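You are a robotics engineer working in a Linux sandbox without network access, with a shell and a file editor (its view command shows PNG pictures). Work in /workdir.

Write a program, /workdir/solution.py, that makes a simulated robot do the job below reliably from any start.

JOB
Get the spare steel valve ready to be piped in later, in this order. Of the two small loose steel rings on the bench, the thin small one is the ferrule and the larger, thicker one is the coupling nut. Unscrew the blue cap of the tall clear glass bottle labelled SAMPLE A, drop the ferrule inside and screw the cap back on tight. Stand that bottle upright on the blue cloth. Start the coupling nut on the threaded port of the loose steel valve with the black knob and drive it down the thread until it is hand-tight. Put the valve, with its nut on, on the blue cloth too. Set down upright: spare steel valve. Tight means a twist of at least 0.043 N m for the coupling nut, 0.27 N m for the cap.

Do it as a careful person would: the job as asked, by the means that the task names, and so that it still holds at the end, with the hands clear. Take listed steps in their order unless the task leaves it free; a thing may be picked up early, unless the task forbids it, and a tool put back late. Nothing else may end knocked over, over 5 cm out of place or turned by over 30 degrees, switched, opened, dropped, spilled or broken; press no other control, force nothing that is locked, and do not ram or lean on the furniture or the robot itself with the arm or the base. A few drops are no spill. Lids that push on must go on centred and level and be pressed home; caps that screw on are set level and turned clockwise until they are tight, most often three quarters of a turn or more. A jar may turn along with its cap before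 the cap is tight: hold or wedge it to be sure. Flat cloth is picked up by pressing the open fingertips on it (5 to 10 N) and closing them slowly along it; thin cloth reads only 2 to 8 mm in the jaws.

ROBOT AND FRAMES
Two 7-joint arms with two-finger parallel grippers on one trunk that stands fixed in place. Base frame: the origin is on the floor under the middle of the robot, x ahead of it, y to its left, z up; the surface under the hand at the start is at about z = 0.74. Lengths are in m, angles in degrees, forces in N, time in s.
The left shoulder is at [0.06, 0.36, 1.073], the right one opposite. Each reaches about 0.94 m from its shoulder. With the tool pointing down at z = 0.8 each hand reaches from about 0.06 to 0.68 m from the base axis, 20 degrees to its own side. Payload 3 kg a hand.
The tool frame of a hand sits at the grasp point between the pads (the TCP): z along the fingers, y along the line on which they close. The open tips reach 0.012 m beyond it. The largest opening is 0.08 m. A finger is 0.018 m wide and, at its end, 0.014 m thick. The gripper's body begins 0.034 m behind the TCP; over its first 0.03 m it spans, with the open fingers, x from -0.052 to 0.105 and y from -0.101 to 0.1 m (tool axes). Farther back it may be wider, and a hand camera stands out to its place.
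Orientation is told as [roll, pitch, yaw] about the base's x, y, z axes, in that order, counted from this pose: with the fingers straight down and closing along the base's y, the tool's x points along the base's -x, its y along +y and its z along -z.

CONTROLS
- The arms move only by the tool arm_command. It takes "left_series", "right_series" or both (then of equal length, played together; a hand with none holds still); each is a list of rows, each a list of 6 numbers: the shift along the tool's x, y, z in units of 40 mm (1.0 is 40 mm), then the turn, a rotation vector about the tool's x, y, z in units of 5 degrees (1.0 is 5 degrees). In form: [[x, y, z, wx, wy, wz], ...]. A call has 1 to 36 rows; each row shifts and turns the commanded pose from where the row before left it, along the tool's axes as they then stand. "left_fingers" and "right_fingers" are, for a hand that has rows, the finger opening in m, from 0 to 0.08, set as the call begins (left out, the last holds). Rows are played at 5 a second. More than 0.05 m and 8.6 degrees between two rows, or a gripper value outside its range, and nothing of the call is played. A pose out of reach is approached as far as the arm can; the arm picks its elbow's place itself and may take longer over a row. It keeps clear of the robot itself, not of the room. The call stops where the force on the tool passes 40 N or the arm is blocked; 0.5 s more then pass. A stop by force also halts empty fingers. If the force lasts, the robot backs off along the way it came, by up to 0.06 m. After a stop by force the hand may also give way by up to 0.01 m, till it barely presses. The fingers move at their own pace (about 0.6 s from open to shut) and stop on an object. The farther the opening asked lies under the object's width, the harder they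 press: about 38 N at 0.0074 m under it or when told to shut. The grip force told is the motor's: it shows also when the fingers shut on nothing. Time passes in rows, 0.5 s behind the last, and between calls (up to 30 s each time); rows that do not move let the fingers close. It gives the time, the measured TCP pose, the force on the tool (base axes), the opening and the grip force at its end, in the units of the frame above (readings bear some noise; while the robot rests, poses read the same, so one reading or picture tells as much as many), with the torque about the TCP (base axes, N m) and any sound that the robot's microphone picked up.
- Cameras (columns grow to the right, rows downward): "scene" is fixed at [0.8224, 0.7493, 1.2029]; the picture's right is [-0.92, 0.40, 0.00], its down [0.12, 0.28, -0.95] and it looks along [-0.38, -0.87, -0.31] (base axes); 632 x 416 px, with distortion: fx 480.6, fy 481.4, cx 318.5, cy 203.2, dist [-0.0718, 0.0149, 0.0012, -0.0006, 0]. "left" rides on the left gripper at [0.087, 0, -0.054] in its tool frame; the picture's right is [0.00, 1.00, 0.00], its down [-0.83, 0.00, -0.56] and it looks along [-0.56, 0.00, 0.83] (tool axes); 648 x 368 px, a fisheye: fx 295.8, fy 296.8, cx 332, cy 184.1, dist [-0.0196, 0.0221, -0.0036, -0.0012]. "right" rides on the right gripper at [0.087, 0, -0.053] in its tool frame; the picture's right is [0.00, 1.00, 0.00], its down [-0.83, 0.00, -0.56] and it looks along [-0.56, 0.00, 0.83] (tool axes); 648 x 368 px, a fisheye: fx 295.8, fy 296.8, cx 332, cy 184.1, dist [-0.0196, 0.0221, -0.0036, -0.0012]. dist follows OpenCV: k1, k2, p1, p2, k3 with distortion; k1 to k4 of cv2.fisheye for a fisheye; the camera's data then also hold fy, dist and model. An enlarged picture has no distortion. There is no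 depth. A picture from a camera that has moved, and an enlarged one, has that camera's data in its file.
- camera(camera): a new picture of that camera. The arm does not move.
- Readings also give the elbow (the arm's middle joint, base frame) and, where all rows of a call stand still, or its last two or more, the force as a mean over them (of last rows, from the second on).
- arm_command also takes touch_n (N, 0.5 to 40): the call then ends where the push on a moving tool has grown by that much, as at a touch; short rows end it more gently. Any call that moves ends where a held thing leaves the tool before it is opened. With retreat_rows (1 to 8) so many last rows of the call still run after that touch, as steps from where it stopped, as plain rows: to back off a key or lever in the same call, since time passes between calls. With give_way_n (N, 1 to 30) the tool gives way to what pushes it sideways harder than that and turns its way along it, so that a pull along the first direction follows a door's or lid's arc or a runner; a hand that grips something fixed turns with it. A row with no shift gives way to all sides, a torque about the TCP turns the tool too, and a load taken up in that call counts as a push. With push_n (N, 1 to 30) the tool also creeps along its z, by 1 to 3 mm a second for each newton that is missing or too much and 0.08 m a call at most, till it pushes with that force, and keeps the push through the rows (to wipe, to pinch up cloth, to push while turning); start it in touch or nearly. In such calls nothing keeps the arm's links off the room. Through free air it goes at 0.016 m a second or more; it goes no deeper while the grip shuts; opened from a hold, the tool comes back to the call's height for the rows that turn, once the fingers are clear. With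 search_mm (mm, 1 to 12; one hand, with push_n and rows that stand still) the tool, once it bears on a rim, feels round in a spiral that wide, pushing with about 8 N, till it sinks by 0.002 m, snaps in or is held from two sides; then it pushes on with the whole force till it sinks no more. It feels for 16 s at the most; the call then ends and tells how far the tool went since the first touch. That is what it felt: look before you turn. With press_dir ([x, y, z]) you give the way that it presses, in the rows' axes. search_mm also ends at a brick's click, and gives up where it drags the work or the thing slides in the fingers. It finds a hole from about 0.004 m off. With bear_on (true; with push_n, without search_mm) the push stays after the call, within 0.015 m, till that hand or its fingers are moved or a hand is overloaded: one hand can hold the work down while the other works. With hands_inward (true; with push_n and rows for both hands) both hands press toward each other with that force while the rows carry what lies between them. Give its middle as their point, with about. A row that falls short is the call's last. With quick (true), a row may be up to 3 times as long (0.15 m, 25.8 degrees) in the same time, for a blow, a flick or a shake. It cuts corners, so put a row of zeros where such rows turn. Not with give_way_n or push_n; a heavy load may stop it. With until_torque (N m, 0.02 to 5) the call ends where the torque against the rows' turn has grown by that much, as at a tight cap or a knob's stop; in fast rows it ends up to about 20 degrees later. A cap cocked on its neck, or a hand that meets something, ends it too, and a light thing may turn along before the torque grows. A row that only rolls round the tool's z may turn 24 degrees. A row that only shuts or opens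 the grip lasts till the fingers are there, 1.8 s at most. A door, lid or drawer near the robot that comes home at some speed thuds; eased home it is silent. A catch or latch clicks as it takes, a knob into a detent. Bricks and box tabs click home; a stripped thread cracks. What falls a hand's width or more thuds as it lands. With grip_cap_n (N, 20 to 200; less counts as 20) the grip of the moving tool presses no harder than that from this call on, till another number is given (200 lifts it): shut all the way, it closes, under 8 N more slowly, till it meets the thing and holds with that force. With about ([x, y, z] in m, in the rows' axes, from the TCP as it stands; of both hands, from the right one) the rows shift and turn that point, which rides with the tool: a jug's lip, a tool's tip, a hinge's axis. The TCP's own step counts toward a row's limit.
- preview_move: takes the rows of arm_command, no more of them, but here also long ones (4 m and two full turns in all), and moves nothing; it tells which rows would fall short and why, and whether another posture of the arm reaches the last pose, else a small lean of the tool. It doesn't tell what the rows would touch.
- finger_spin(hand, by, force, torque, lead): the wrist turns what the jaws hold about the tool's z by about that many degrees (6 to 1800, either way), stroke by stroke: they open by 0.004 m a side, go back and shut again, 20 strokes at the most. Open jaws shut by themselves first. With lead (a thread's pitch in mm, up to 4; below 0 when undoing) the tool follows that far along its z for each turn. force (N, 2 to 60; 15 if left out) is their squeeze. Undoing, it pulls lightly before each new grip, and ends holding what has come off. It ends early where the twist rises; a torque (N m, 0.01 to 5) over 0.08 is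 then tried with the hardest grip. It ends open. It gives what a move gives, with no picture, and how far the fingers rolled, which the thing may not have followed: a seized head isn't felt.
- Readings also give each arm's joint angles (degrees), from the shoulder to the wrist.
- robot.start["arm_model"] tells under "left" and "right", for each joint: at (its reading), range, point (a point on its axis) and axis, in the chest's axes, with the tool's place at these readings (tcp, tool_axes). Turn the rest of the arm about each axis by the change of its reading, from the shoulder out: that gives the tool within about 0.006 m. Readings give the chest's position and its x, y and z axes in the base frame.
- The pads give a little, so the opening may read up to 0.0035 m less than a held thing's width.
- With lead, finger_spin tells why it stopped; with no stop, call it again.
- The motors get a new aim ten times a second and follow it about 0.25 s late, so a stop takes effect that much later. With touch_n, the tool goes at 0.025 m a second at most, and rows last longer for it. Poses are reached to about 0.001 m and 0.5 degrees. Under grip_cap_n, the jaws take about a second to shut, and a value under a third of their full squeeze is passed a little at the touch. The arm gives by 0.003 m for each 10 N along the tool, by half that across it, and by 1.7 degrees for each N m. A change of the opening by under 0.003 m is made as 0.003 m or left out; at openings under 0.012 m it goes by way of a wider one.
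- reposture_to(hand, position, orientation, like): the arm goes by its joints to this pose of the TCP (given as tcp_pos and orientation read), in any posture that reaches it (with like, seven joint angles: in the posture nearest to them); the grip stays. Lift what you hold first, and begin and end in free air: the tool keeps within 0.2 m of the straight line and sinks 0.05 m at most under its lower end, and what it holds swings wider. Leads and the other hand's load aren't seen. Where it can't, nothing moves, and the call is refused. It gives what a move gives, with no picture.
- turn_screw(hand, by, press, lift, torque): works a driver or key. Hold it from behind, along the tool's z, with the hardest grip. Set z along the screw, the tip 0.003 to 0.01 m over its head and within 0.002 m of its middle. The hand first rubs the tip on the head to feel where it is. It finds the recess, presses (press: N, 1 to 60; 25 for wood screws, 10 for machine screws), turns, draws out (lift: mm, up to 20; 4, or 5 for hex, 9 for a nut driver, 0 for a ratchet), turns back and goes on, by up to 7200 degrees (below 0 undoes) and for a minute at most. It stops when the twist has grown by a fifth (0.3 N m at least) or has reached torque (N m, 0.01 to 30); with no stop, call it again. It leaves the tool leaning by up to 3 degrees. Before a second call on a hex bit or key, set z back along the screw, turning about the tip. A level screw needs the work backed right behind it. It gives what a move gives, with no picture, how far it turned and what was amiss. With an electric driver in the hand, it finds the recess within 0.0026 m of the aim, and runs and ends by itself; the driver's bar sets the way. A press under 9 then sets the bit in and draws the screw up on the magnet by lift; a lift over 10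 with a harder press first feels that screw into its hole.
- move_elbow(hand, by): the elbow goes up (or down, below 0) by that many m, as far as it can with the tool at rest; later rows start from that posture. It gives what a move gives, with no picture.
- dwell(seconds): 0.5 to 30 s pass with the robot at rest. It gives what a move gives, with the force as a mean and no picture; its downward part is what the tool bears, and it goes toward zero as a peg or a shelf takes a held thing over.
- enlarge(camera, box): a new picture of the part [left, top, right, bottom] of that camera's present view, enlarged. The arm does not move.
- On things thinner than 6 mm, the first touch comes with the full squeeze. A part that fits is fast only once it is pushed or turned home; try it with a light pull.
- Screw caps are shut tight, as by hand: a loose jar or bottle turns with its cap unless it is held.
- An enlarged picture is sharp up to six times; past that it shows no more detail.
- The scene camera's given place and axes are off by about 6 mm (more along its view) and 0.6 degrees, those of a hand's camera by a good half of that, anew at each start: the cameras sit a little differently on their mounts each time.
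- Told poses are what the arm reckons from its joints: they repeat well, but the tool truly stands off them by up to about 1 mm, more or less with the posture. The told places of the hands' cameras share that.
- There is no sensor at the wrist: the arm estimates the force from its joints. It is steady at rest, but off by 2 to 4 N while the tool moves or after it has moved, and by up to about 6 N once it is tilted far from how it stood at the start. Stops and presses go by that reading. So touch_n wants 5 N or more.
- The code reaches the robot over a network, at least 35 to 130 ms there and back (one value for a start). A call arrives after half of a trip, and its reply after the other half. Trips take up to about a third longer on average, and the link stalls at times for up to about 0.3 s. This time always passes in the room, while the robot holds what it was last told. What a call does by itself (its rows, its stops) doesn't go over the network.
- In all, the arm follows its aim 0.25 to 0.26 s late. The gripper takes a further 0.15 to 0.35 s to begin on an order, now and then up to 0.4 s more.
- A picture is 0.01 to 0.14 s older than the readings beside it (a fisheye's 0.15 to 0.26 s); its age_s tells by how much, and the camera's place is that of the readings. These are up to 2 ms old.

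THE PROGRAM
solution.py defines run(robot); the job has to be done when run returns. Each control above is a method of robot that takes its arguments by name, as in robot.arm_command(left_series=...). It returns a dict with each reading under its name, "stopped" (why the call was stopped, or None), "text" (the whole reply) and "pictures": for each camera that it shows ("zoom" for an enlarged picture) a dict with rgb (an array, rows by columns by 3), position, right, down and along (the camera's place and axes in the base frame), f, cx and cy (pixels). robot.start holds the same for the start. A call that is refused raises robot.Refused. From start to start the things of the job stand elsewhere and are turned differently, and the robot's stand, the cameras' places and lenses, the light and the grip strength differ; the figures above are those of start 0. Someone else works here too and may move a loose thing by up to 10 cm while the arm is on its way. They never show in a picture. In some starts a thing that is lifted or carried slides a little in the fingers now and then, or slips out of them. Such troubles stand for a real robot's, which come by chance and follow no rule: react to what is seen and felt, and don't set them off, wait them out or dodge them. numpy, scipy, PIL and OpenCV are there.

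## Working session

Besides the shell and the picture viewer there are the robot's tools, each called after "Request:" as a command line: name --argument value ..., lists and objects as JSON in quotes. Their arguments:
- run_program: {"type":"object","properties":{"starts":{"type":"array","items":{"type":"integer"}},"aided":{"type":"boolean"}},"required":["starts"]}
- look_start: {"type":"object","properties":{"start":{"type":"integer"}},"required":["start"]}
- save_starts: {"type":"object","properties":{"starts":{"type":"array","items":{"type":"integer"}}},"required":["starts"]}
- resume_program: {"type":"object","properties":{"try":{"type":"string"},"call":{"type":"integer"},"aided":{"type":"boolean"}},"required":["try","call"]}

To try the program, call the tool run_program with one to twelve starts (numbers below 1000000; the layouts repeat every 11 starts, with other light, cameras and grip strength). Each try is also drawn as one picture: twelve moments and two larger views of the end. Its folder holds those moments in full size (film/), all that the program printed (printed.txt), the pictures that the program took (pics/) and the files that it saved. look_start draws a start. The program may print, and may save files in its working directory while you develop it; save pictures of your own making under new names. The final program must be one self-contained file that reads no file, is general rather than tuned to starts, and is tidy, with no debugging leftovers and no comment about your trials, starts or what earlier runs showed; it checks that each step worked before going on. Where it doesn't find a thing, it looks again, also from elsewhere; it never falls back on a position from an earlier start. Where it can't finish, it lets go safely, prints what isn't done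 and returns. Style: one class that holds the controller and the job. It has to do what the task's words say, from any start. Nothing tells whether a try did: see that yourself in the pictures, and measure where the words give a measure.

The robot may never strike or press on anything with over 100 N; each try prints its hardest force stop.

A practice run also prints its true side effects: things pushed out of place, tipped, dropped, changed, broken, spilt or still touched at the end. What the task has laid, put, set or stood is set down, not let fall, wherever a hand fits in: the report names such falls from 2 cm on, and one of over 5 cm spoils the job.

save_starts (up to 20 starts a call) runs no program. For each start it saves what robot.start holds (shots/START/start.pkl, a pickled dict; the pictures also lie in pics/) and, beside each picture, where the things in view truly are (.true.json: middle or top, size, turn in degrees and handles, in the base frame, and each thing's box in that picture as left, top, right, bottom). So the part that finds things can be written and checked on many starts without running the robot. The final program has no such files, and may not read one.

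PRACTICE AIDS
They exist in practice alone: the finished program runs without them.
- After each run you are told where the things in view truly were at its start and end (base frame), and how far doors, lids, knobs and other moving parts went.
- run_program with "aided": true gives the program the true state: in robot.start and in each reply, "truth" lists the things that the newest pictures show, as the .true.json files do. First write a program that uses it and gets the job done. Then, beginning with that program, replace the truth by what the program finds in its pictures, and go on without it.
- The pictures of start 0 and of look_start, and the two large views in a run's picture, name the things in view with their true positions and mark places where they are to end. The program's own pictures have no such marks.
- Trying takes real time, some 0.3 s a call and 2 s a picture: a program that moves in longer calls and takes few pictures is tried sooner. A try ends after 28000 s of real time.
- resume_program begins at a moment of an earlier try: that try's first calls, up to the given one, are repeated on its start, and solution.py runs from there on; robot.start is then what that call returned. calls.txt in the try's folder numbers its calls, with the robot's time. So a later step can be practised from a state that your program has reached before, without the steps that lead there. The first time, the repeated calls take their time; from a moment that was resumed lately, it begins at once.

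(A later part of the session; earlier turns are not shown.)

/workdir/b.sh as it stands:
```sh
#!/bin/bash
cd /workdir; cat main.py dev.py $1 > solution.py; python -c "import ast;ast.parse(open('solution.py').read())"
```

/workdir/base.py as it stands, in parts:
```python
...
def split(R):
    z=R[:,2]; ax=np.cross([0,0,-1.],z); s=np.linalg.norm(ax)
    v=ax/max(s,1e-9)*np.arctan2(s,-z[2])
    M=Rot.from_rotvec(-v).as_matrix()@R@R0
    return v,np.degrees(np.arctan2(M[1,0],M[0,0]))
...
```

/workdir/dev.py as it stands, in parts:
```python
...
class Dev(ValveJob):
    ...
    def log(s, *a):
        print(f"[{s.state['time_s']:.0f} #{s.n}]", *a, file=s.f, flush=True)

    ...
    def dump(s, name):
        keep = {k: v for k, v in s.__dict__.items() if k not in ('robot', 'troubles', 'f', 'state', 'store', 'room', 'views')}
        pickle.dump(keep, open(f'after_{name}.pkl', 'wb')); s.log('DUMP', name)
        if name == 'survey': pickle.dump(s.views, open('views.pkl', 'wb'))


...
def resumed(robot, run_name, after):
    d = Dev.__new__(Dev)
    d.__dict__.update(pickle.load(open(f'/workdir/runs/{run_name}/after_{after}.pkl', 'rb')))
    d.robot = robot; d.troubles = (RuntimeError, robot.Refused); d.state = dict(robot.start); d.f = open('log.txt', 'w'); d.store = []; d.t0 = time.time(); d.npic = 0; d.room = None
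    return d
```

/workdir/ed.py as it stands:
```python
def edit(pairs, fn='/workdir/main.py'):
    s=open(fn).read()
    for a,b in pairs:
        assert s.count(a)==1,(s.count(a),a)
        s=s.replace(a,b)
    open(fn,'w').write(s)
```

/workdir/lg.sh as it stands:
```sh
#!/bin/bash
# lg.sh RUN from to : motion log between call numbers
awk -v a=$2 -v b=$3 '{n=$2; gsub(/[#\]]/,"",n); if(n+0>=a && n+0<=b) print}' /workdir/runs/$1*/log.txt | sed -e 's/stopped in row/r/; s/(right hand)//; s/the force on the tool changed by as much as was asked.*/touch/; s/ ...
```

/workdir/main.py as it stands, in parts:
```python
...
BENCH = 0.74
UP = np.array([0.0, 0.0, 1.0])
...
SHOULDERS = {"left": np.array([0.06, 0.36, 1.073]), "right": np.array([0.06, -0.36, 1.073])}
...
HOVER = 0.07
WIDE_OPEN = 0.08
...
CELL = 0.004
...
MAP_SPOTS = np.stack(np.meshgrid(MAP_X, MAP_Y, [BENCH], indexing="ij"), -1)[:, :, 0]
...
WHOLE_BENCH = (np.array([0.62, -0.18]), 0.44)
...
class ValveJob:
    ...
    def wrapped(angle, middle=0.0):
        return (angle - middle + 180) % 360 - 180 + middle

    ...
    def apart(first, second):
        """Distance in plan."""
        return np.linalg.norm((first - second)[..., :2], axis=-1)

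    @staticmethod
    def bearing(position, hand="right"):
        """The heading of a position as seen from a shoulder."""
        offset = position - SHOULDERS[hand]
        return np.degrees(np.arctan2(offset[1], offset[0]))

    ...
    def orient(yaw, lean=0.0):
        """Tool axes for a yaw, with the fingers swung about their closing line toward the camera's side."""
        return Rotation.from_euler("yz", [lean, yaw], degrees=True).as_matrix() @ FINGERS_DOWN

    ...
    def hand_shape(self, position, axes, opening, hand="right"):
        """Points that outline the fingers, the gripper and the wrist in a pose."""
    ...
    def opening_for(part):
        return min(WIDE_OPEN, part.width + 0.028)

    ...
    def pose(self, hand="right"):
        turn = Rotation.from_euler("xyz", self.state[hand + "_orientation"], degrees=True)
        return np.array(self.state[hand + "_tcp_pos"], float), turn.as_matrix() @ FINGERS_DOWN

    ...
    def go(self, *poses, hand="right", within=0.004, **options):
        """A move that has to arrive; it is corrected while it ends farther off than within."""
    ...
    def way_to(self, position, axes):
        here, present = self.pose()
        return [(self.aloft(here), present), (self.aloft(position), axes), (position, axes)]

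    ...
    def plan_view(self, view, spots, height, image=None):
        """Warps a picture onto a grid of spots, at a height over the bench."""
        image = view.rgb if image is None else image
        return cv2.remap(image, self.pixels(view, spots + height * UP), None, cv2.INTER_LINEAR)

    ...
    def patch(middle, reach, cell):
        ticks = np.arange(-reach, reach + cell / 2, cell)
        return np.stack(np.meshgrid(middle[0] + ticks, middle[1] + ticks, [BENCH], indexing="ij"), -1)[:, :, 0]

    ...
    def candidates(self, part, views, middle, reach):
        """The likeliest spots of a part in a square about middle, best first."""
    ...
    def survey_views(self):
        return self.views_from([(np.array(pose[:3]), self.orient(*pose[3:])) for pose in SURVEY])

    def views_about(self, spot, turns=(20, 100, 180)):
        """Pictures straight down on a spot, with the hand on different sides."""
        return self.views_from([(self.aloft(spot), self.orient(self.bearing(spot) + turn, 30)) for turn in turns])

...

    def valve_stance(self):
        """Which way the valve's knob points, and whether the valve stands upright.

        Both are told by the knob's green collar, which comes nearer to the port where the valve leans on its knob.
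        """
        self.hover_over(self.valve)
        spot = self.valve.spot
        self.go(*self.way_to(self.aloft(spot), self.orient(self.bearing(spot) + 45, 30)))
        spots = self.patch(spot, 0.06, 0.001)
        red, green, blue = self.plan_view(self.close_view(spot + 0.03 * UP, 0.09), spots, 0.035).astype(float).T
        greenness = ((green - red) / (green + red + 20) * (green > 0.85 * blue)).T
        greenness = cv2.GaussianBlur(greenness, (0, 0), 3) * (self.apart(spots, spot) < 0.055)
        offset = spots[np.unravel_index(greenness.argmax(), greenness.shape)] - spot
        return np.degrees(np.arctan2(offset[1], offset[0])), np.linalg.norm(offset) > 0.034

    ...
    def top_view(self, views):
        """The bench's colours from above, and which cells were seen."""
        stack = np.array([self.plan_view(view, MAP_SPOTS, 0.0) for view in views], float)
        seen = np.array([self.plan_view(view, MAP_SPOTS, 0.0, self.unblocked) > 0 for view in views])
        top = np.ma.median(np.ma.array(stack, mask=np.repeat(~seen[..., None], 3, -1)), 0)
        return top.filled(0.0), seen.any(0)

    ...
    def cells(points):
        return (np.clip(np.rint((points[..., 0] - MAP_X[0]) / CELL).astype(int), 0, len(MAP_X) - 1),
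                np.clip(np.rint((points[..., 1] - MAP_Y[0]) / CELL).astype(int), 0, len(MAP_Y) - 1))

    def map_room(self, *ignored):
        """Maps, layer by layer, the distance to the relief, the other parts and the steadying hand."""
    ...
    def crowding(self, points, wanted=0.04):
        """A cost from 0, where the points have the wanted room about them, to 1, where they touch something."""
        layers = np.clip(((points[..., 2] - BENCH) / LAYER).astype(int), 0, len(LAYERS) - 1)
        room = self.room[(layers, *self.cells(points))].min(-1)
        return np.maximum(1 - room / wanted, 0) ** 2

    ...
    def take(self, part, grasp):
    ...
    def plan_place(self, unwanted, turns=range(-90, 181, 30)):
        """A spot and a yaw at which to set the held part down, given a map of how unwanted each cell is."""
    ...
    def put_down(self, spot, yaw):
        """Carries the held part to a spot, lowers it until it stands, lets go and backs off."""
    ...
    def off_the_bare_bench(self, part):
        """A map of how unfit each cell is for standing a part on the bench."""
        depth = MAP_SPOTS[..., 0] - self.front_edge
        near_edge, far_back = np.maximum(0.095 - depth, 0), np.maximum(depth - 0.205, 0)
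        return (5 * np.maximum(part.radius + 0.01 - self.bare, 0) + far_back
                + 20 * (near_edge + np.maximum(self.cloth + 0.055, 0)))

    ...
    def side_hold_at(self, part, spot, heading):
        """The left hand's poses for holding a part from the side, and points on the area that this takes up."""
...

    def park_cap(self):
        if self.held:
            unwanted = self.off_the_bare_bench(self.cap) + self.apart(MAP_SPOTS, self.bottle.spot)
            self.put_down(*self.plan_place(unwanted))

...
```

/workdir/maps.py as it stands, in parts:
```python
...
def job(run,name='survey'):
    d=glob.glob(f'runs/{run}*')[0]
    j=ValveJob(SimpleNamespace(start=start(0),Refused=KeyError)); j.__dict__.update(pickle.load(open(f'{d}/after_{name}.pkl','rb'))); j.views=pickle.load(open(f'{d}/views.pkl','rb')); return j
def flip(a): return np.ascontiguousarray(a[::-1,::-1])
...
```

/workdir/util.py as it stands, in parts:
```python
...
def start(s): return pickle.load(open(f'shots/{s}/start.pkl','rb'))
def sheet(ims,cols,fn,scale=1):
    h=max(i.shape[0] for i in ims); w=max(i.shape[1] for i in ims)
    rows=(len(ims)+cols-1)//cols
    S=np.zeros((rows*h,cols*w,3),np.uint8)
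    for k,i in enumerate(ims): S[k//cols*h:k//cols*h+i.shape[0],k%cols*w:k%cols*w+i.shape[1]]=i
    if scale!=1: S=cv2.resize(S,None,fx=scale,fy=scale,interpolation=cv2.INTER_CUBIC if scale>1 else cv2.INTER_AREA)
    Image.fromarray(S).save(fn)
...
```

View /workdir/v/s.png

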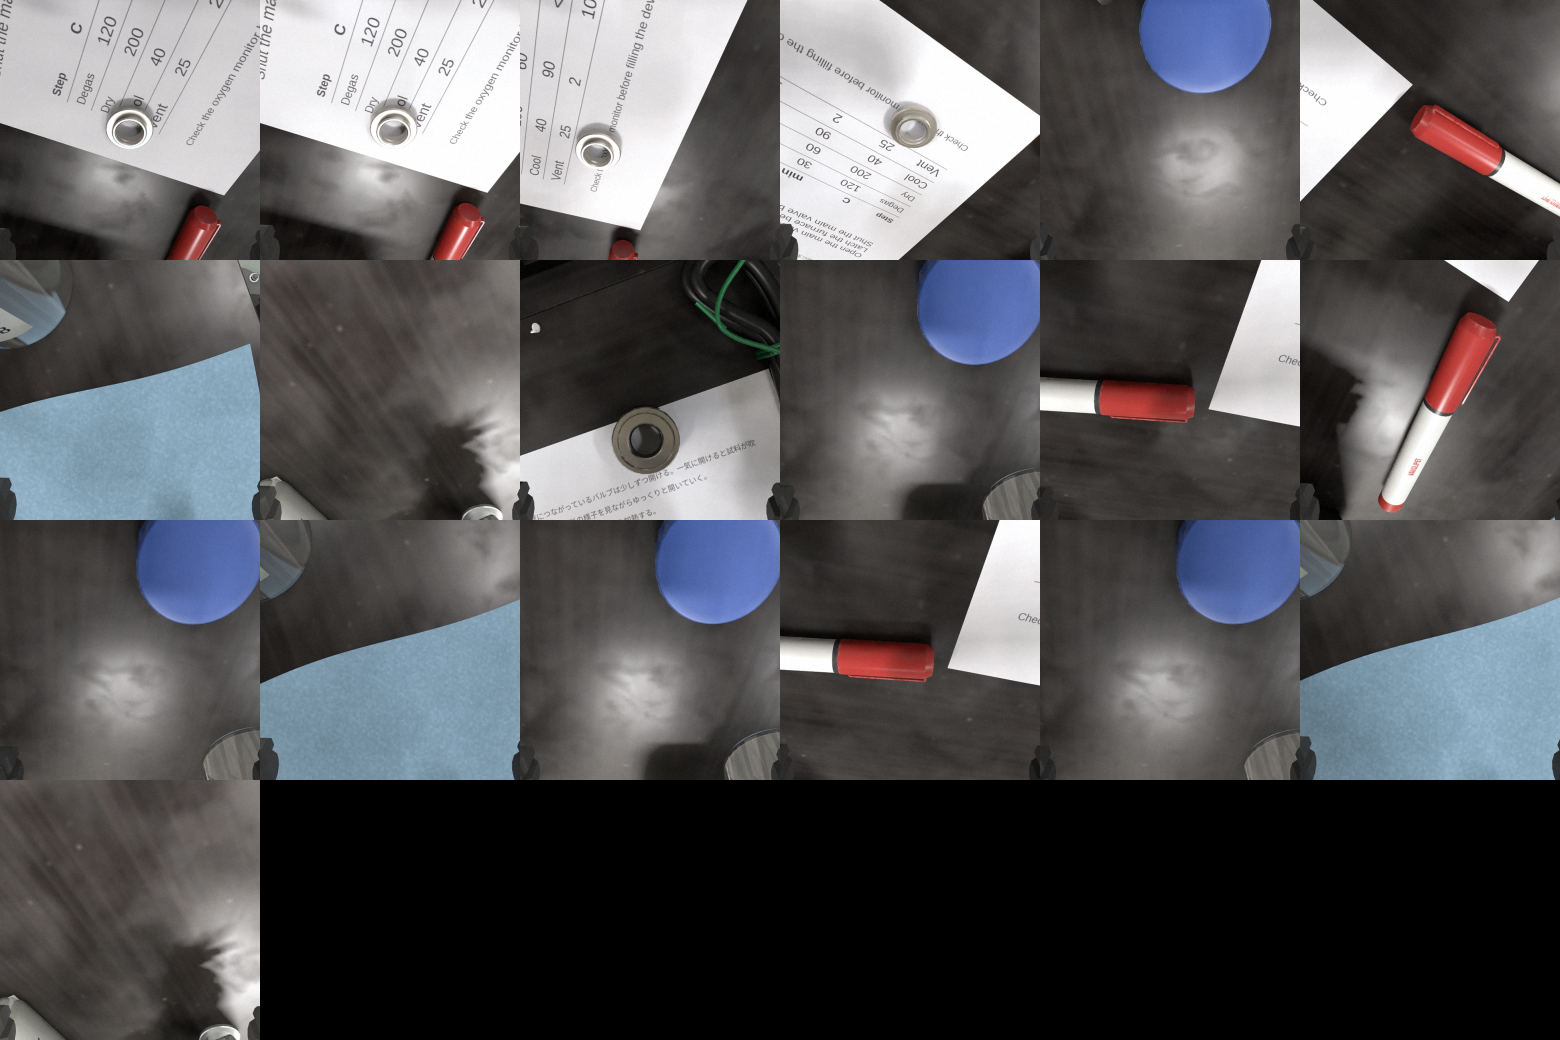

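```bash
cd /workdir && ./lg.sh 034_start49 260 380 200 | grep -v "   [RL] [0-9]* *[\[{]" | grep -v "NOT REA" | cut -c1-170 | head -30; ls runs/034_start49/pics | grep "right.png" | tr '\n' ' '; cat maps.py | head -20; cat util.py | head -30
```

```text
[389 #264] CAND ferrule [[0.919,-0.278,0.74],[0.314,-0.465,0.74],[0.745,0.073,0.74]] 7.5
[389 #265] GRASP ferrule None
[389 #278] GRASP ferrule None
[389 #279] GRASP ferrule None
[413 #285] GRASP bottle (array([ 0.438,-0.1  , 0.874]),'turn',90,'lean',0,'short',0.0,'crowd',0.0)
[420 #289] SIGHT bottle pic 47 [0.72] [ 0.4386 -0.1008] moved [ 0.3 -0.6] true ([0.439,-0.1,0.808],0)
[427 #295] INHAND pick bottle pic 48 (array([ 0.1,-0.7,65.7]),'tilt',0) 0.0361
[427 #295] PLACE bottle [ 0.348 -0.088] 133 1.0
[435 #299] INHAND carry bottle pic 49 (array([-0.2,-0.3,71.2]),'tilt',0) 0.0357
[442 #303] GRASP ferrule (array([ 0.474,-0.18 , 0.754]),'turn',60,'lean',0,'short',0.0,'crowd',0.23)
[452 #307] SIGHT ferrule pic 50 [0.05] None moved None true ([0.494,-0.257,0.752],90)
[468 #319] CAND ferrule [[0.618,-0.079,0.74],[0.5,-0.37,0.74],[0.306,-0.012,0.74]] 0.6
[468 #320] GRASP ferrule (array([ 0.618,-0.079, 0.754]),'turn',15,'lean',0,'short',0.0,'crowd',0.0)
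[483 #324] SIGHT ferrule pic 54 [0.06] None moved None true ([0.494,-0.257,0.752],90)
[483 #324] GRASP ferrule None
[483 #325] GRASP ferrule (array([ 0.306,-0.012, 0.754]),'turn',15,'lean',33,'short',0.0,'crowd',0.36)
[495 #329] SIGHT ferrule pic 55 [0.03] None moved None true ([0.494,-0.257,0.752],90)
[536 #369] CAND ferrule [[0.918,-0.278,0.74],[0.386,-0.539,0.74],[0.87,-0.226,0.74]] 8.1
[536 #369] GRASP ferrule None
[536 #370] GRASP ferrule (array([ 0.386,-0.539, 0.754]),'turn',90,'lean',0,'short',0.0,'crowd',0.64)
[558 #374] SIGHT ferrule pic 66 [0.07] None moved None true ([0.494,-0.257,0.752],90)
[558 #375] GRASP ferrule (array([ 0.87 ,-0.226, 0.754]),'turn',150,'lean',33,'short',0.0,'crowd',0.09)
[572 #379] SIGHT ferrule pic 67 [0.39,0.84] None moved None true ([0.494,-0.257,0.752],90)
[572 #379] TROUBLE drop_ferrule RuntimeError('the ferrule is not to be found within reach')
000_right.png 006_right.png 010_right.png 015_right.png 020_right.png 024_right.png 029_right.png 033_right.png 038_right.png 042_right.png 047_right.png 183_right.png 188_right.png 193_right.png 228_right.png 233_right.png 239_right.png 252_right.png 257_right.png 266_right.png 271_right.png 276_right.png 281_right.png 286_right.png 292_right.png 297_right.png 347_right.png 351_right.png 355_right.png 370_right.png 374_right.png 379_right.png 383_right.png 387_right.png 391_right.png 395_right.png 399_right.png 403_right.png 408_right.png 480_right.png 486_right.png 491_right.png 510_right.png 515_right.png 523_right.png 528_right.png 533_right.png 539_right.png 544_right.png 549_right.png 555_right.png 585_right.png 589_right.png 593_right.png 602_right.png 606_right.png 610_right.png 615_right.png 619_right.png 623_right.png 627_right.png 631_right.png 635_right.png 639_right.png 711_right.png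 716_right.png 721_right.png 734_right.png 739_right.png 747_right.png 752_right.png 757_right.png 762_right.png 767_right.png 772_right.png 777_right.png 815_right.png 819_right.png 823_right.png 833_right.png 837_right.png 841_right.png 845_right.png 849_right.png 853_right.png 859_right.png 863_right.png 867_right.png 871_right.png import sys,pickle,glob
from main import *
from util import sheet,start
def job(run,name='survey'):
    d=glob.glob(f'runs/{run}*')[0]
    j=ValveJob(SimpleNamespace(start=start(0),Refused=KeyError)); j.__dict__.update(pickle.load(open(f'{d}/after_{name}.pkl','rb'))); j.views=pickle.load(open(f'{d}/views.pkl','rb')); return j
def flip(a): return np.ascontiguousarray(a[::-1,::-1])
def turbo(a,hi): return flip(cv2.applyColorMap(np.clip(a/hi*255,0,255).astype(np.uint8),cv2.COLORMAP_TURBO)[...,::-1])
if __name__=='__main__':
    ims=[]
    for r in sys.argv[1:]:
        j=job(r); top,seen=j.top_view(j.views); top=top.astype(np.uint8); top[abs(j.cloth)<.005]=(255,0,0)
        ims+=[flip(top),turbo(j.relief,.21),turbo(j.bare,.12)]
    sheet(ims,3,'v/s.png',1.3)
import json,pickle,numpy as np,cv2
from PIL import Image
def truth(s):
    T={}
    for c in ['scene','left','right']:
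        for t in json.load(open(f'shots/{s}/pics/000_{c}.true.json'))['things']:
            T.setdefault(t['name'],t)
    return T
def start(s): return pickle.load(open(f'shots/{s}/start.pkl','rb'))
def sheet(ims,cols,fn,scale=1):
    h=max(i.shape[0] for i in ims); w=max(i.shape[1] for i in ims)
    rows=(len(ims)+cols-1)//cols
    S=np.zeros((rows*h,cols*w,3),np.uint8)
    for k,i in enumerate(ims): S[k//cols*h:k//cols*h+i.shape[0],k%cols*w:k%cols*w+i.shape[1]]=i
    if scale!=1: S=cv2.resize(S,None,fx=scale,fy=scale,interpolation=cv2.INTER_CUBIC if scale>1 else cv2.INTER_AREA)
    Image.fromarray(S).save(fn)
def ray(p,uv):
    uv=np.asarray(uv,float).reshape(-1,1,2)
    K=np.array([[p['f'],0,p['cx']],[0,p.get('fy',p['f']),p['cy']],[0,0,1.]])
    m=p.get('model')
    if m=='fisheye':
        x=(uv[:,0,0]-K[0,2])/K[0,0]; y=(uv[:,0,1]-K[1,2])/K[1,1]
        rd=np.hypot(x,y)+1e-12; th=rd.copy(); k=p['dist']
        for _ in range(10): th=rd/(1+k[0]*th**2+k[1]*th**4+k[2]*th**6+k[3]*th**8)
        v=np.c_[x/rd*np.sin(th),y/rd*np.sin(th),np.cos(th)]
    else:
        n=cv2.undistortPoints(uv,K,np.array(p['dist'],float) if m else None)[:,0]
        v=np.c_[n,np.ones(len(n))]
    R=np.array([p['right'],p['down'],p['along']],float)
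    v=v@R
```

```bash
cd /workdir && cat > t8.py <<'EOF'
from maps import *
import json
from PIL import Image
def load(j,run,n):
    d=json.load(open(f'runs/{run}/pics/{n}.json')); rgb=np.array(Image.open(f'runs/{run}/pics/{n}.png').convert('RGB'))
    cam=np.array([d['right'],d['down'],d['along']],float).T; axes=cam@j.lens.aim.T; pos=np.array(d['position'])-axes@j.lens.mount
    v=SimpleNamespace(**j.lens.__dict__); v.rgb=rgb; v.axes=axes; v.position=pos; return v
if __name__=='__main__':
    run='034_start49'; j=job(run,'park_cap'); ims=[]
    for grp in (['183','188','193'],['347','351','355'],['370','374','379','383','387','391','395','399','403','408']):
        vs=[load(j,run,n+'_right') for n in grp]; spots=j.patch(np.array([.474,-.18]),.2,.001)
        P=np.array([j.plan_view(v,spots,.012) for v in vs]); S=np.array([j.plan_view(v,spots,.012,j.unblocked)>0 for v in vs])
        top=np.ma.median(np.ma.array(P,mask=np.repeat(~S[...,None],3,-1)),0).filled(0).astype(np.uint8)
        ims+=[flip(P[0]),flip(P[1]),flip(P[2]),flip(top)]
    sheet(ims,4,'v/s.png',1)
EOF
python t8.py
```

```text
(no output)
```

View /workdir/v/s.png

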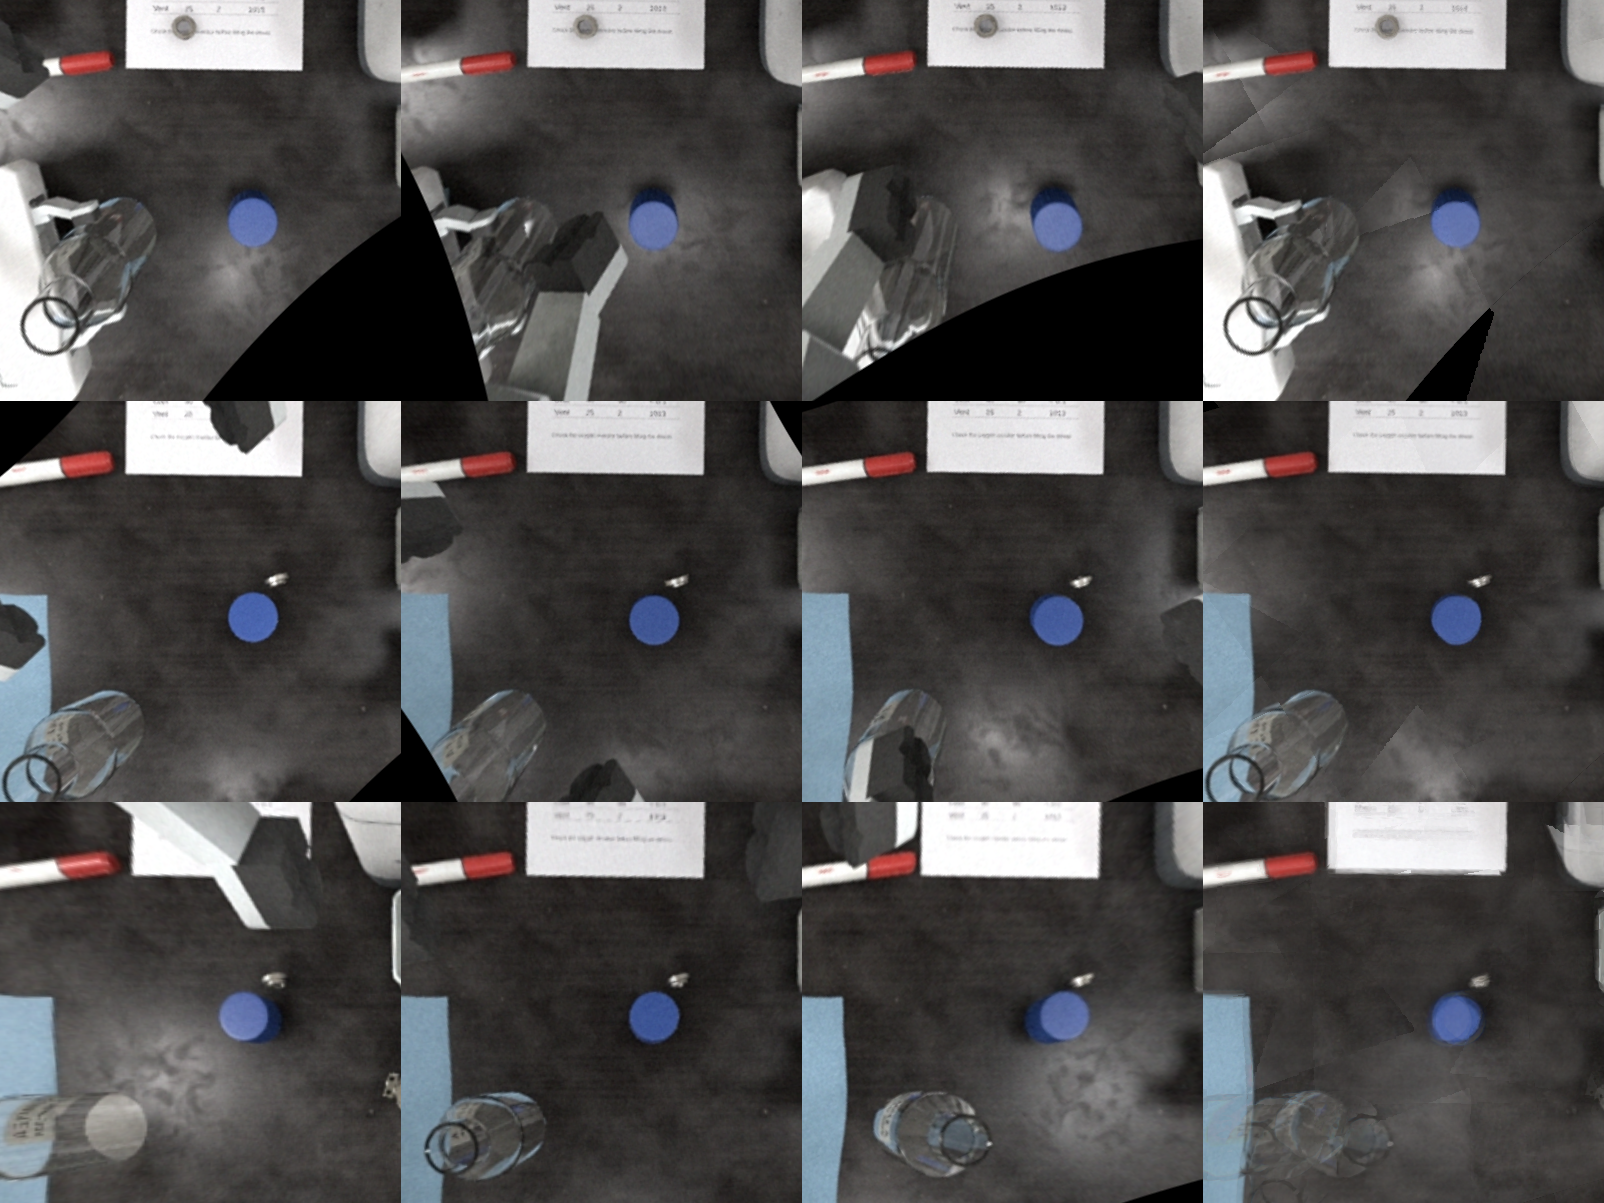

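```bash
cd /workdir && cat > e1.py <<'EOF'
from ed import edit
edit([
('''            yield from self.candidates(part, self.views_about(last), last, 0.2)
        yield from self.candidates(part, self.survey_views(), *WHOLE_BENCH)
''','''            yield from self.search(part, self.views_about(last), last, 0.2)
        yield from self.search(part, self.survey_views(), *WHOLE_BENCH)

    def search(self, part, views, middle, reach):
        """Spots at which these pictures may show a part; a small ring that stands on its edge is laid flat."""
        yield from self.candidates(part, views, middle, reach)
        if part.height < 0.02:
            for spot, _ in self.oblongs(part, views, middle, reach)[:2]:
                if self.lay_flat(part, spot):
                    yield from self.candidates(part, self.views_about(part.spot), part.spot, 0.1)

    def oblongs(self, ring, views, middle, reach):
        """Spots and headings of bright shapes on the bare bench that look like the ring on its edge, best first."""
        spots = self.patch(middle, reach, 0.001)
        top = self.top_view(views, spots, ring.radius)[0].min(2)
        labels, _ = ndimage.label(ndimage.binary_closing(top > ndimage.grey_opening(top, 25) + 45))
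        found = []
        for label in np.flatnonzero(np.bincount(labels.ravel())[1:] > 50) + 1:
            shape = spots[labels == label]
            spot = shape.mean(0)
            spreads, ways = np.linalg.eigh(np.cov(shape[:, :2].T))
            width, length = np.sqrt(12 * abs(spreads))
            misfit = abs(length / ring.width - 0.85)
            clear = all(other is ring or other.spot is None or self.apart(spot, other.spot) > other.radius
                        for other in self.parts)
            if misfit < 0.3 and 0.15 < width / length < 0.75 and clear and self.bare[self.cells(spot)] > CELL:
                found.append((misfit, spot, np.degrees(np.arctan2(ways[1, 1], ways[0, 1]))))
        return [option[1:] for option in sorted(found, key=lambda option: option[0])]
'''),
('''    def top_view(self, views):
        """The bench's colours from above, and which cells were seen."""
        stack = np.array([self.plan_view(view, MAP_SPOTS, 0.0) for view in views], float)
        seen = np.array([self.plan_view(view, MAP_SPOTS, 0.0, self.unblocked) > 0 for view in views])
''','''    def top_view(self, views, spots=MAP_SPOTS, height=0.0):
        """The bench's colours from above, and which cells were seen."""
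        stack = np.array([self.plan_view(view, spots, height) for view in views], np.float32)
        seen = np.array([self.plan_view(view, spots, height, self.unblocked) > 0 for view in views])
'''),
('''    def take_ring(self, ring):
''','''    def lay_flat(self, ring, guess):
        """Takes a ring that stands on its edge across its rim, and sets it down leaning so that it tips over."""
        found = self.oblongs(ring, self.views_about(guess), guess, 0.04)
        if not found:
            return False
        ring.spot, heading = found[0]
        position = ring.spot + ring.grip * UP
        axes = self.orient(self.wrapped(2 * heading + 180, 2 * self.bearing(position) + 90) / 2)
        self.map_room(ring)
        if self.crowding(self.hand_shape(position, axes, self.opening_for(ring))) > 0.9:
            raise RuntimeError(f"there is no room to take the {ring.name}")
        self.hover(position, axes)
        self.take(ring, SimpleNamespace(position=position, axes=axes, lean=45, short=0.0))
        self.put_down(*self.plan_place(self.off_the_bare_bench(ring) + self.apart(MAP_SPOTS, ring.spot)))
        return True

    def take_ring(self, ring):
'''),
('''                *travel, hover = self.way_to(grasp.position - HOVER * grasp.axes[:, 2], grasp.axes)
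                self.go(*travel, opening=WIDE_OPEN)
                self.go(hover, step=0.01, touch_n=12)
''','''                self.hover(grasp.position, grasp.axes)
'''),
('''    def hover_over(self, part, turn=90):
''','''    def hover(self, position, axes):
        """Takes the open hand to a little short of a pose; on the way down it stops at any touch."""
        *travel, short_of_it = self.way_to(position - HOVER * axes[:, 2], axes)
        self.go(*travel, opening=WIDE_OPEN)
        self.go(short_of_it, step=0.01, touch_n=12)

    def hover_over(self, part, turn=90):
'''),
("def attempt(self, step, tries=5):","def attempt(self, step, tries=8):"),
])
EOF
python e1.py; awk 'length>120' main.py; cat > t9.py <<'EOF'
from t8 import *
import time
for run in ['034_start49','034_start45','034_start42','034_start46','034_start41','031_start1','031_start2','031_start6','030_start6','030_start1']:
    j=job(run,'park_cap'); ns=sorted(int(f.split('/')[-1][:-10]) for f in glob.glob(f'runs/{run}/pics/*_right.png'))[11:]
    groups=[]
    for n in ns:
        if groups and n-groups[-1][-1]<(10 if len(groups[-1])==3 else 15): groups[-1].append(n)
        else: groups.append([n])
    for g in groups:
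        if len(g)<3: continue
        vs=[load(j,run,f'{n:03d}_right') for n in g]; t=time.time()
        a=(vs[0].position*[1,1,0]+[0,0,.74],.2) if len(g)<5 else WHOLE_BENCH
        print(run,g[0],len(g),[(p.name,[(np.round(s[:2],3).tolist(),round(h)) for s,h in j.oblongs(p,vs,*a)]) for p in (j.ferrule,j.nut)],round(time.time()-t,1))
EOF
python t9.py 2>&1 | cut -c1-220
```

```text
034_start49 183 3 [('ferrule', [([0.73, -0.008], 85)]), ('nut', [])] 0.3
034_start49 228 3 [('ferrule', [([0.494, -0.257], 108), ([0.521, 0.005], 103), ([0.32, -0.062], 135)]), ('nut', [([0.321, -0.063], 132), ([0.494, -0.256], 108)])] 0.2
034_start49 252 9 [('ferrule', [([0.878, 0.242], 89), ([0.784, -0.42], 156), ([0.864, -0.323], 101), ([0.868, 0.242], 98), ([0.957, 0.181], 69), ([0.823, -0.586], 89), ([1.057, 0.186], 76), ([1.046, -0.38], -145), ([0.49
034_start49 347 3 [('ferrule', [([0.359, -0.047], 113), ([0.494, -0.257], 106), ([0.293, -0.049], 129), ([0.379, -0.076], 114)]), ('nut', [([0.38, -0.077], 114), ([0.336, -0.039], -178), ([0.36, -0.047], 106), ([0.294, -
034_start49 370 10 [('ferrule', [([0.879, 0.243], 90), ([0.788, 0.243], 90), ([1.046, -0.38], -141), ([0.639, -0.333], -157), ([0.822, -0.586], 93), ([0.495, -0.257], 103), ([1.056, 0.233], 68), ([0.867, 0.242], 100), ([
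034_start49 480 3 [('ferrule', [([0.494, -0.257], 106), ([0.35, -0.116], 136)]), ('nut', [([0.379, -0.059], 164), ([0.494, -0.256], 105)])] 0.2
034_start49 510 9 [('ferrule', [([0.879, 0.242], 89), ([0.788, 0.243], 88), ([0.958, 0.186], 66), ([0.352, -0.119], 121), ([0.313, -0.051], -167), ([0.495, -0.255], 98), ([0.824, -0.586], 87), ([0.864, -0.322], 89), ([0.
034_start49 585 13 [('ferrule', [([0.857, -0.372], 150), ([0.879, 0.242], 88), ([0.789, 0.243], 91), ([1.047, -0.379], -139), ([0.958, 0.185], 71), ([0.664, -0.579], 154), ([1.056, 0.185], 78), ([1.056, 0.233], 68), ([0.
034_start49 711 3 [('ferrule', [([0.494, -0.257], 108), ([0.374, -0.054], 153), ([0.345, -0.031], -165)]), ('nut', [])] 0.2
034_start49 734 9 [('ferrule', [([0.359, -0.033], -140), ([0.789, 0.242], 87), ([0.265, -0.058], 140), ([0.879, 0.243], 88), ([1.056, 0.235], 70), ([1.002, -0.382], 92), ([0.864, -0.324], 103), ([1.046, -0.379], -147), (
034_start49 815 3 [('ferrule', [([0.494, -0.257], 106), ([0.391, -0.059], 120), ([0.381, -0.061], 131), ([0.346, -0.031], -170)]), ('nut', [([0.348, -0.033], -172), ([0.494, -0.257], 105)])] 0.2
034_start49 833 10 [('ferrule', [([0.642, -0.332], -163), ([0.958, 0.185], 69), ([0.879, 0.241], 88), ([0.869, 0.24], 97), ([1.057, 0.185], 78), ([0.495, -0.256], 102), ([1.046, -0.379], -150), ([0.4, -0.079], 136), ([1.
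034_start45 208 3 [('ferrule', [([0.865, -0.037], 175)]), ('nut', [([0.861, -0.216], 94), ([0.863, -0.039], 174)])] 0.2
031_start1 203 3 [('ferrule', [([0.353, -0.103], 115), ([0.4, -0.044], 48)]), ('nut', [([0.401, -0.045], 48), ([0.355, -0.103], 117), ([0.346, -0.076], 147)])] 0.2
031_start2 328 3 [('ferrule', [([0.224, -0.09], 177), ([0.221, -0.163], 146)]), ('nut', [([0.226, -0.091], 176)])] 0.2
031_start2 454 13 [('ferrule', [([0.227, -0.194], 124), ([0.787, 0.24], 89), ([0.876, -0.389], 151), ([1.049, -0.383], 51), ([0.393, -0.292], 149), ([0.723, -0.357], 172), ([0.701, 0.245], 88), ([0.361, -0.303], 50), ([1
031_start6 209 3 [('ferrule', [([0.498, -0.199], 95), ([0.569, -0.139], 56), ([0.569, -0.09], 179), ([0.437, -0.218], 162)]), ('nut', [([0.416, -0.235], 123), ([0.498, -0.2], 95)])] 0.2
031_start6 238 9 [('ferrule', [([0.658, 0.028], 94), ([0.211, 0.103], -161), ([0.577, -0.173], 100), ([0.799, -0.609], -178), ([0.576, 0.257], 175), ([0.778, 0.091], 177), ([0.387, -0.22], -169), ([1.021, 0.056], 51), ([
031_start6 310 3 [('ferrule', []), ('nut', [([0.391, -0.253], 151), ([0.347, -0.314], 161), ([0.284, -0.271], 92)])] 0.2
030_start6 198 3 [('ferrule', [([0.504, -0.272], -147)]), ('nut', [([0.554, -0.076], 170)])] 0.2
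030_start6 220 9 [('ferrule', [([0.581, -0.13], 82), ([0.438, -0.201], 129), ([0.967, -0.105], 89), ([0.532, -0.212], 91), ([1.055, -0.556], 111), ([0.577, 0.257], 176), ([0.778, 0.09], -175), ([0.391, -0.218], -169), ([
030_start6 325 12 [('ferrule', [([0.289, -0.066], -157), ([0.408, -0.269], -166), ([0.688, 0.057], 74), ([0.903, -0.182], 172), ([0.865, -0.615], -148), ([0.347, -0.205], 126), ([0.266, -0.12], 82), ([0.304, 0.142], 86),
030_start6 419 3 [('ferrule', [([0.504, -0.272], -148)]), ('nut', [])] 0.2
030_start6 442 10 [('ferrule', [([0.448, -0.557], 175), ([0.966, -0.105], 90), ([0.59, 0.206], 179), ([1.021, 0.055], 69), ([0.504, -0.273], -137), ([0.575, 0.256], 178)]), ('nut', [([0.873, -0.615], -175), ([0.45, -0.55
030_start6 550 3 [('ferrule', [([0.405, -0.207], 150), ([0.366, -0.196], 175), ([0.504, -0.272], -152)]), ('nut', [([0.407, -0.271], -171)])] 0.2
030_start6 571 9 [('ferrule', [([0.661, 0.024], 80), ([0.325, 0.164], 171), ([0.874, -0.575], 178), ([0.476, 0.184], 80), ([0.777, 0.09], 166), ([0.967, -0.104], 91), ([0.576, 0.257], 176), ([0.401, -0.209], 178), ([0.76
030_start6 641 3 [('ferrule', [([0.505, -0.272], -153)]), ('nut', [])] 0.2
030_start6 664 10 [('ferrule', [([0.629, -0.56], 92), ([0.449, -0.557], 178), ([0.967, -0.104], 90), ([0.778, 0.09], 170), ([0.871, -0.576], -178), ([0.912, -0.464], 56), ([0.211, 0.023], 166), ([1.05, -0.525], 98), ([1.
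030_start6 773 12 [('ferrule', [([0.688, 0.059], 73), ([0.265, -0.122], 88), ([0.877, -0.09], 79), ([0.911, -0.464], 54), ([0.777, 0.091], 176), ([0.433, -0.182], 90), ([0.287, -0.067], -158), ([0.879, -0.616], -173), ([
030_start6 858 3 [('ferrule', [([0.504, -0.272], -151)]), ('nut', [])] 0.3
030_start6 876 10 [('ferrule', [([0.573, 0.257], 176), ([0.918, -0.56], 117), ([0.797, -0.608], -172), ([0.966, -0.105], 89), ([0.59, 0.207], 172), ([0.504, -0.273], 46), ([1.056, -0.566], 95)]), ('nut', [([0.449, -0.558
030_start1 200 12 [('ferrule', [([0.694, -0.608], 97), ([0.616, 0.25], 96), ([0.26, 0.203], -145), ([0.618, -0.612], 153), ([0.879, -0.443], 172), ([1.029, 0.131], 91), ([1.015, 0.249], 91), ([1.042, -0.378], -143), ([0.
030_start1 312 3 [('ferrule', [([0.403, -0.497], 151), ([0.369, -0.505], -164), ([0.493, -0.497], 94), ([0.415, -0.508], -167), ([0.375, -0.282], 156)]), ('nut', [([0.369, -0.504], -157), ([0.404, -0.495], 153), ([0.492,
030_start1 370 3 [('ferrule', []), ('nut', [])] 0.2
```

```bash
cd /workdir && cat > e1.py <<'EOF'
from ed import edit
s=open('main.py').read()
a=s.index('    def oblongs('); b=s.index('    def valve_stance(')
s=s[:a]+'''    def oblongs(self, ring, views, middle, reach):
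        """Spots and headings of lone bright shapes on bare bench that look like the ring on its edge, best first."""
        spots = self.patch(middle, reach, 0.001)
        top = self.top_view(views, spots, ring.radius)[0].min(2)
        labels, _ = ndimage.label(ndimage.binary_closing(top > ndimage.grey_opening(top, 25) + 45))
        open_bench = (self.bare > 0.01) & ndimage.binary_erosion(self.relief == 0, iterations=4)
        others = [part for part in self.parts if part is not ring and part.spot is not None]
        found = []
        for label in np.flatnonzero(np.bincount(labels.ravel())[1:] > 50) + 1:
            shape = spots[labels == label]
            spot = shape.mean(0)
            spreads, ways = np.linalg.eigh(np.cov(shape[:, :2].T))
            width, length = np.sqrt(12 * abs(spreads))
            if (abs(length / ring.width - 0.85) < 0.3 and 0.2 < width / length < 0.75 and open_bench[self.cells(spot)]
                    and all(self.apart(spot, part.spot) > part.radius for part in others)):
                around = top[abs(self.apart(spots, spot) - ring.radius - 0.008) < 0.004]
                contrast = top[labels == label].mean() - np.percentile(around, 92)
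                found.append((contrast, spot, np.degrees(np.arctan2(ways[1, 1], ways[0, 1]))))
        return [option[1:] for option in sorted(found, key=lambda option: -option[0]) if option[0] > 40]

'''+s[b:]
open('main.py','w').write(s)
EOF
python e1.py; awk 'length>120' main.py; sed -i 's/return \[option\[1:\] for option in sorted(found, key=lambda option: -option\[0\]) if/return [option[1:]+option[:1] for option in sorted(found, key=lambda option: -option[0]) if/' main.py; sed -i 's/round(h)) for s,h in/round(h),round(c)) for s,h,c in/' t9.py; python t9.py 2>&1 | cut -c1-220;  sed -i 's/option\[1:\]+option\[:1\]/option[1:]/' main.py
```

```text
034_start49 183 3 [('ferrule', []), ('nut', [])] 0.3
034_start49 228 3 [('ferrule', [([0.494, -0.257], 108, 98)]), ('nut', [([0.494, -0.256], 108, 81)])] 0.3
034_start49 252 9 [('ferrule', [([0.494, -0.256], 101, 79)]), ('nut', [([0.494, -0.256], 103, 76), ([0.914, 0.041], 91, 74)])] 3.9
034_start49 347 3 [('ferrule', [([0.494, -0.257], 106, 89)]), ('nut', [([0.494, -0.256], 106, 72)])] 0.3
034_start49 370 10 [('ferrule', [([0.495, -0.257], 103, 72)]), ('nut', [([0.915, 0.041], 93, 75), ([0.495, -0.256], 107, 72)])] 3.8
034_start49 480 3 [('ferrule', [([0.494, -0.257], 106, 95)]), ('nut', [([0.494, -0.256], 105, 78)])] 0.3
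034_start49 510 9 [('ferrule', [([0.495, -0.255], 98, 74)]), ('nut', [([0.915, 0.041], 93, 73), ([0.494, -0.256], 100, 65)])] 3.8
034_start49 585 13 [('ferrule', [([0.495, -0.257], 108, 77)]), ('nut', [([0.495, -0.256], 105, 68), ([0.914, 0.04], 87, 68)])] 5.0
034_start49 711 3 [('ferrule', [([0.494, -0.257], 108, 89)]), ('nut', [])] 0.3
034_start49 734 9 [('ferrule', [([0.495, -0.256], 99, 72)]), ('nut', [([0.915, 0.041], 93, 78), ([0.495, -0.256], 105, 65)])] 3.5
034_start49 815 3 [('ferrule', [([0.494, -0.257], 106, 99)]), ('nut', [([0.494, -0.257], 105, 83)])] 0.3
034_start49 833 10 [('ferrule', [([0.495, -0.256], 102, 71)]), ('nut', [([0.915, 0.041], 93, 74), ([0.495, -0.256], 100, 67)])] 3.9
034_start45 208 3 [('ferrule', []), ('nut', [])] 0.2
031_start1 203 3 [('ferrule', []), ('nut', [])] 0.3
031_start2 328 3 [('ferrule', []), ('nut', [])] 0.3
031_start2 454 13 [('ferrule', []), ('nut', [([0.915, 0.041], 89, 88), ([0.226, -0.136], 81, 43)])] 4.8
031_start6 209 3 [('ferrule', []), ('nut', [])] 0.3
031_start6 238 9 [('ferrule', []), ('nut', [])] 3.2
031_start6 310 3 [('ferrule', []), ('nut', [])] 0.3
030_start6 198 3 [('ferrule', [([0.504, -0.272], -147, 49)]), ('nut', [])] 0.3
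030_start6 220 9 [('ferrule', [([0.967, -0.105], 89, 63)]), ('nut', [([0.964, -0.107], 87, 61)])] 3.4
030_start6 325 12 [('ferrule', [([0.504, -0.273], -146, 67)]), ('nut', [])] 4.5
030_start6 419 3 [('ferrule', [([0.504, -0.272], -148, 72)]), ('nut', [])] 0.2
030_start6 442 10 [('ferrule', [([0.504, -0.273], -137, 66), ([0.966, -0.105], 90, 66)]), ('nut', [([0.964, -0.108], 89, 63)])] 3.2
030_start6 550 3 [('ferrule', [([0.504, -0.272], -152, 77)]), ('nut', [])] 0.3
030_start6 571 9 [('ferrule', [([0.504, -0.273], -135, 70)]), ('nut', [])] 3.7
030_start6 641 3 [('ferrule', [([0.505, -0.272], -153, 72)]), ('nut', [])] 0.3
030_start6 664 10 [('ferrule', [([0.967, -0.104], 90, 64)]), ('nut', [])] 3.1
030_start6 773 12 [('ferrule', [([0.504, -0.272], -147, 70)]), ('nut', [])] 4.4
030_start6 858 3 [('ferrule', [([0.504, -0.272], -151, 70)]), ('nut', [])] 0.2
030_start6 876 10 [('ferrule', [([0.504, -0.273], 46, 70), ([0.966, -0.105], 89, 56)]), ('nut', [([0.964, -0.106], 90, 55)])] 3.7
030_start1 200 12 [('ferrule', [([0.263, 0.238], 116, 46)]), ('nut', [([0.397, -0.59], 53, 49), ([0.617, 0.248], 94, 44)])] 5.0
030_start1 312 3 [('ferrule', [([0.415, -0.508], -167, 62)]), ('nut', [])] 0.3
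030_start1 370 3 [('ferrule', []), ('nut', [])] 0.2
```

```bash
cd /workdir && cat > e1.py <<'EOF'
from ed import edit
edit([
("""        open_bench = (self.bare > 0.01) & ndimage.binary_erosion(self.relief == 0, iterations=4)
""","""        open_bench = ((self.bare > 0.01) & ndimage.binary_erosion(self.relief == 0, iterations=4)
                      & (self.apart(MAP_SPOTS, SHOULDERS["right"]) < 0.76))
"""),
("if option[0] > 40]","if option[0] > 45]"),
])
EOF
python e1.py; grep -E "FELL|FAULT|STEP drop" runs/030_start6/log.txt | head -5; cat > x1.py <<'EOF'


def run(robot):
    name = '034_start49' if robot.start['left_tcp_pos'][1] > -0.15 else '030_start6'
    d = resumed(robot, name, 'park_cap'); d.shunned = []
    for p in d.parts:
        p.sure = False
    d.side_hold = d.side_hold_at(d.bottle, d.bottle.spot, d.side_hold.heading); d.steadied = d.bottle; d.bottle.width = 0.0368
    d.ferrule.spot = np.array([*d.pose()[0][:2], BENCH])
    try:
        d.attempt(d.drop_ferrule, 3)
    except Exception:
        d.log(traceback.format_exc())
    pickle.dump(d.store, open('store.pkl', 'wb'))
EOF
./b.sh x1.py; grep -h "   L " runs/030_start6/log.txt | head -4 | cut -c1-120
```

```text
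[244 #130] STEP drop_ferrule 462
[276 #151] FAULT ('drop_ferrule', 'ferrule', 0.03) [ 0.499 -0.258  0.911]
[278 #154] FELL ([0.503, -0.273, 0.752], 90)
[283 #157] STEP drop_ferrule 554
[388 #235] STEP drop_ferrule 777
[4 #1]    L 13 {'fingers': 0.08} [0.3503, 0.4498, 1.1502] [0.0, 0.1, 0.0] F [1.2, -1.7, -1.1] Tz -0.1 w 0.0801 q [13, -5
[150 #90]    L 25 {'fingers': 0.08} [0.4602, -0.1414, 1.0001] [0.2, 79.9, 101.3] F [2.4, -3.6, -1.8] Tz -0.4 w 0.0801 q 
[158 #91]    L 14 {'touch_n': 10} [0.4674, -0.1712, 0.7975] [6.5, 88.3, 107.4] F [3.0, -2.5, -0.9] Tz -0.49 w 0.0801 q [
[164 #95]    L 15 {'touch_n': 8} [0.4793, -0.2355, 0.7969] [-0.6, 87.8, 100.3] F [2.7, -2.7, -3.1] Tz -0.53 w 0.0801 q [
```

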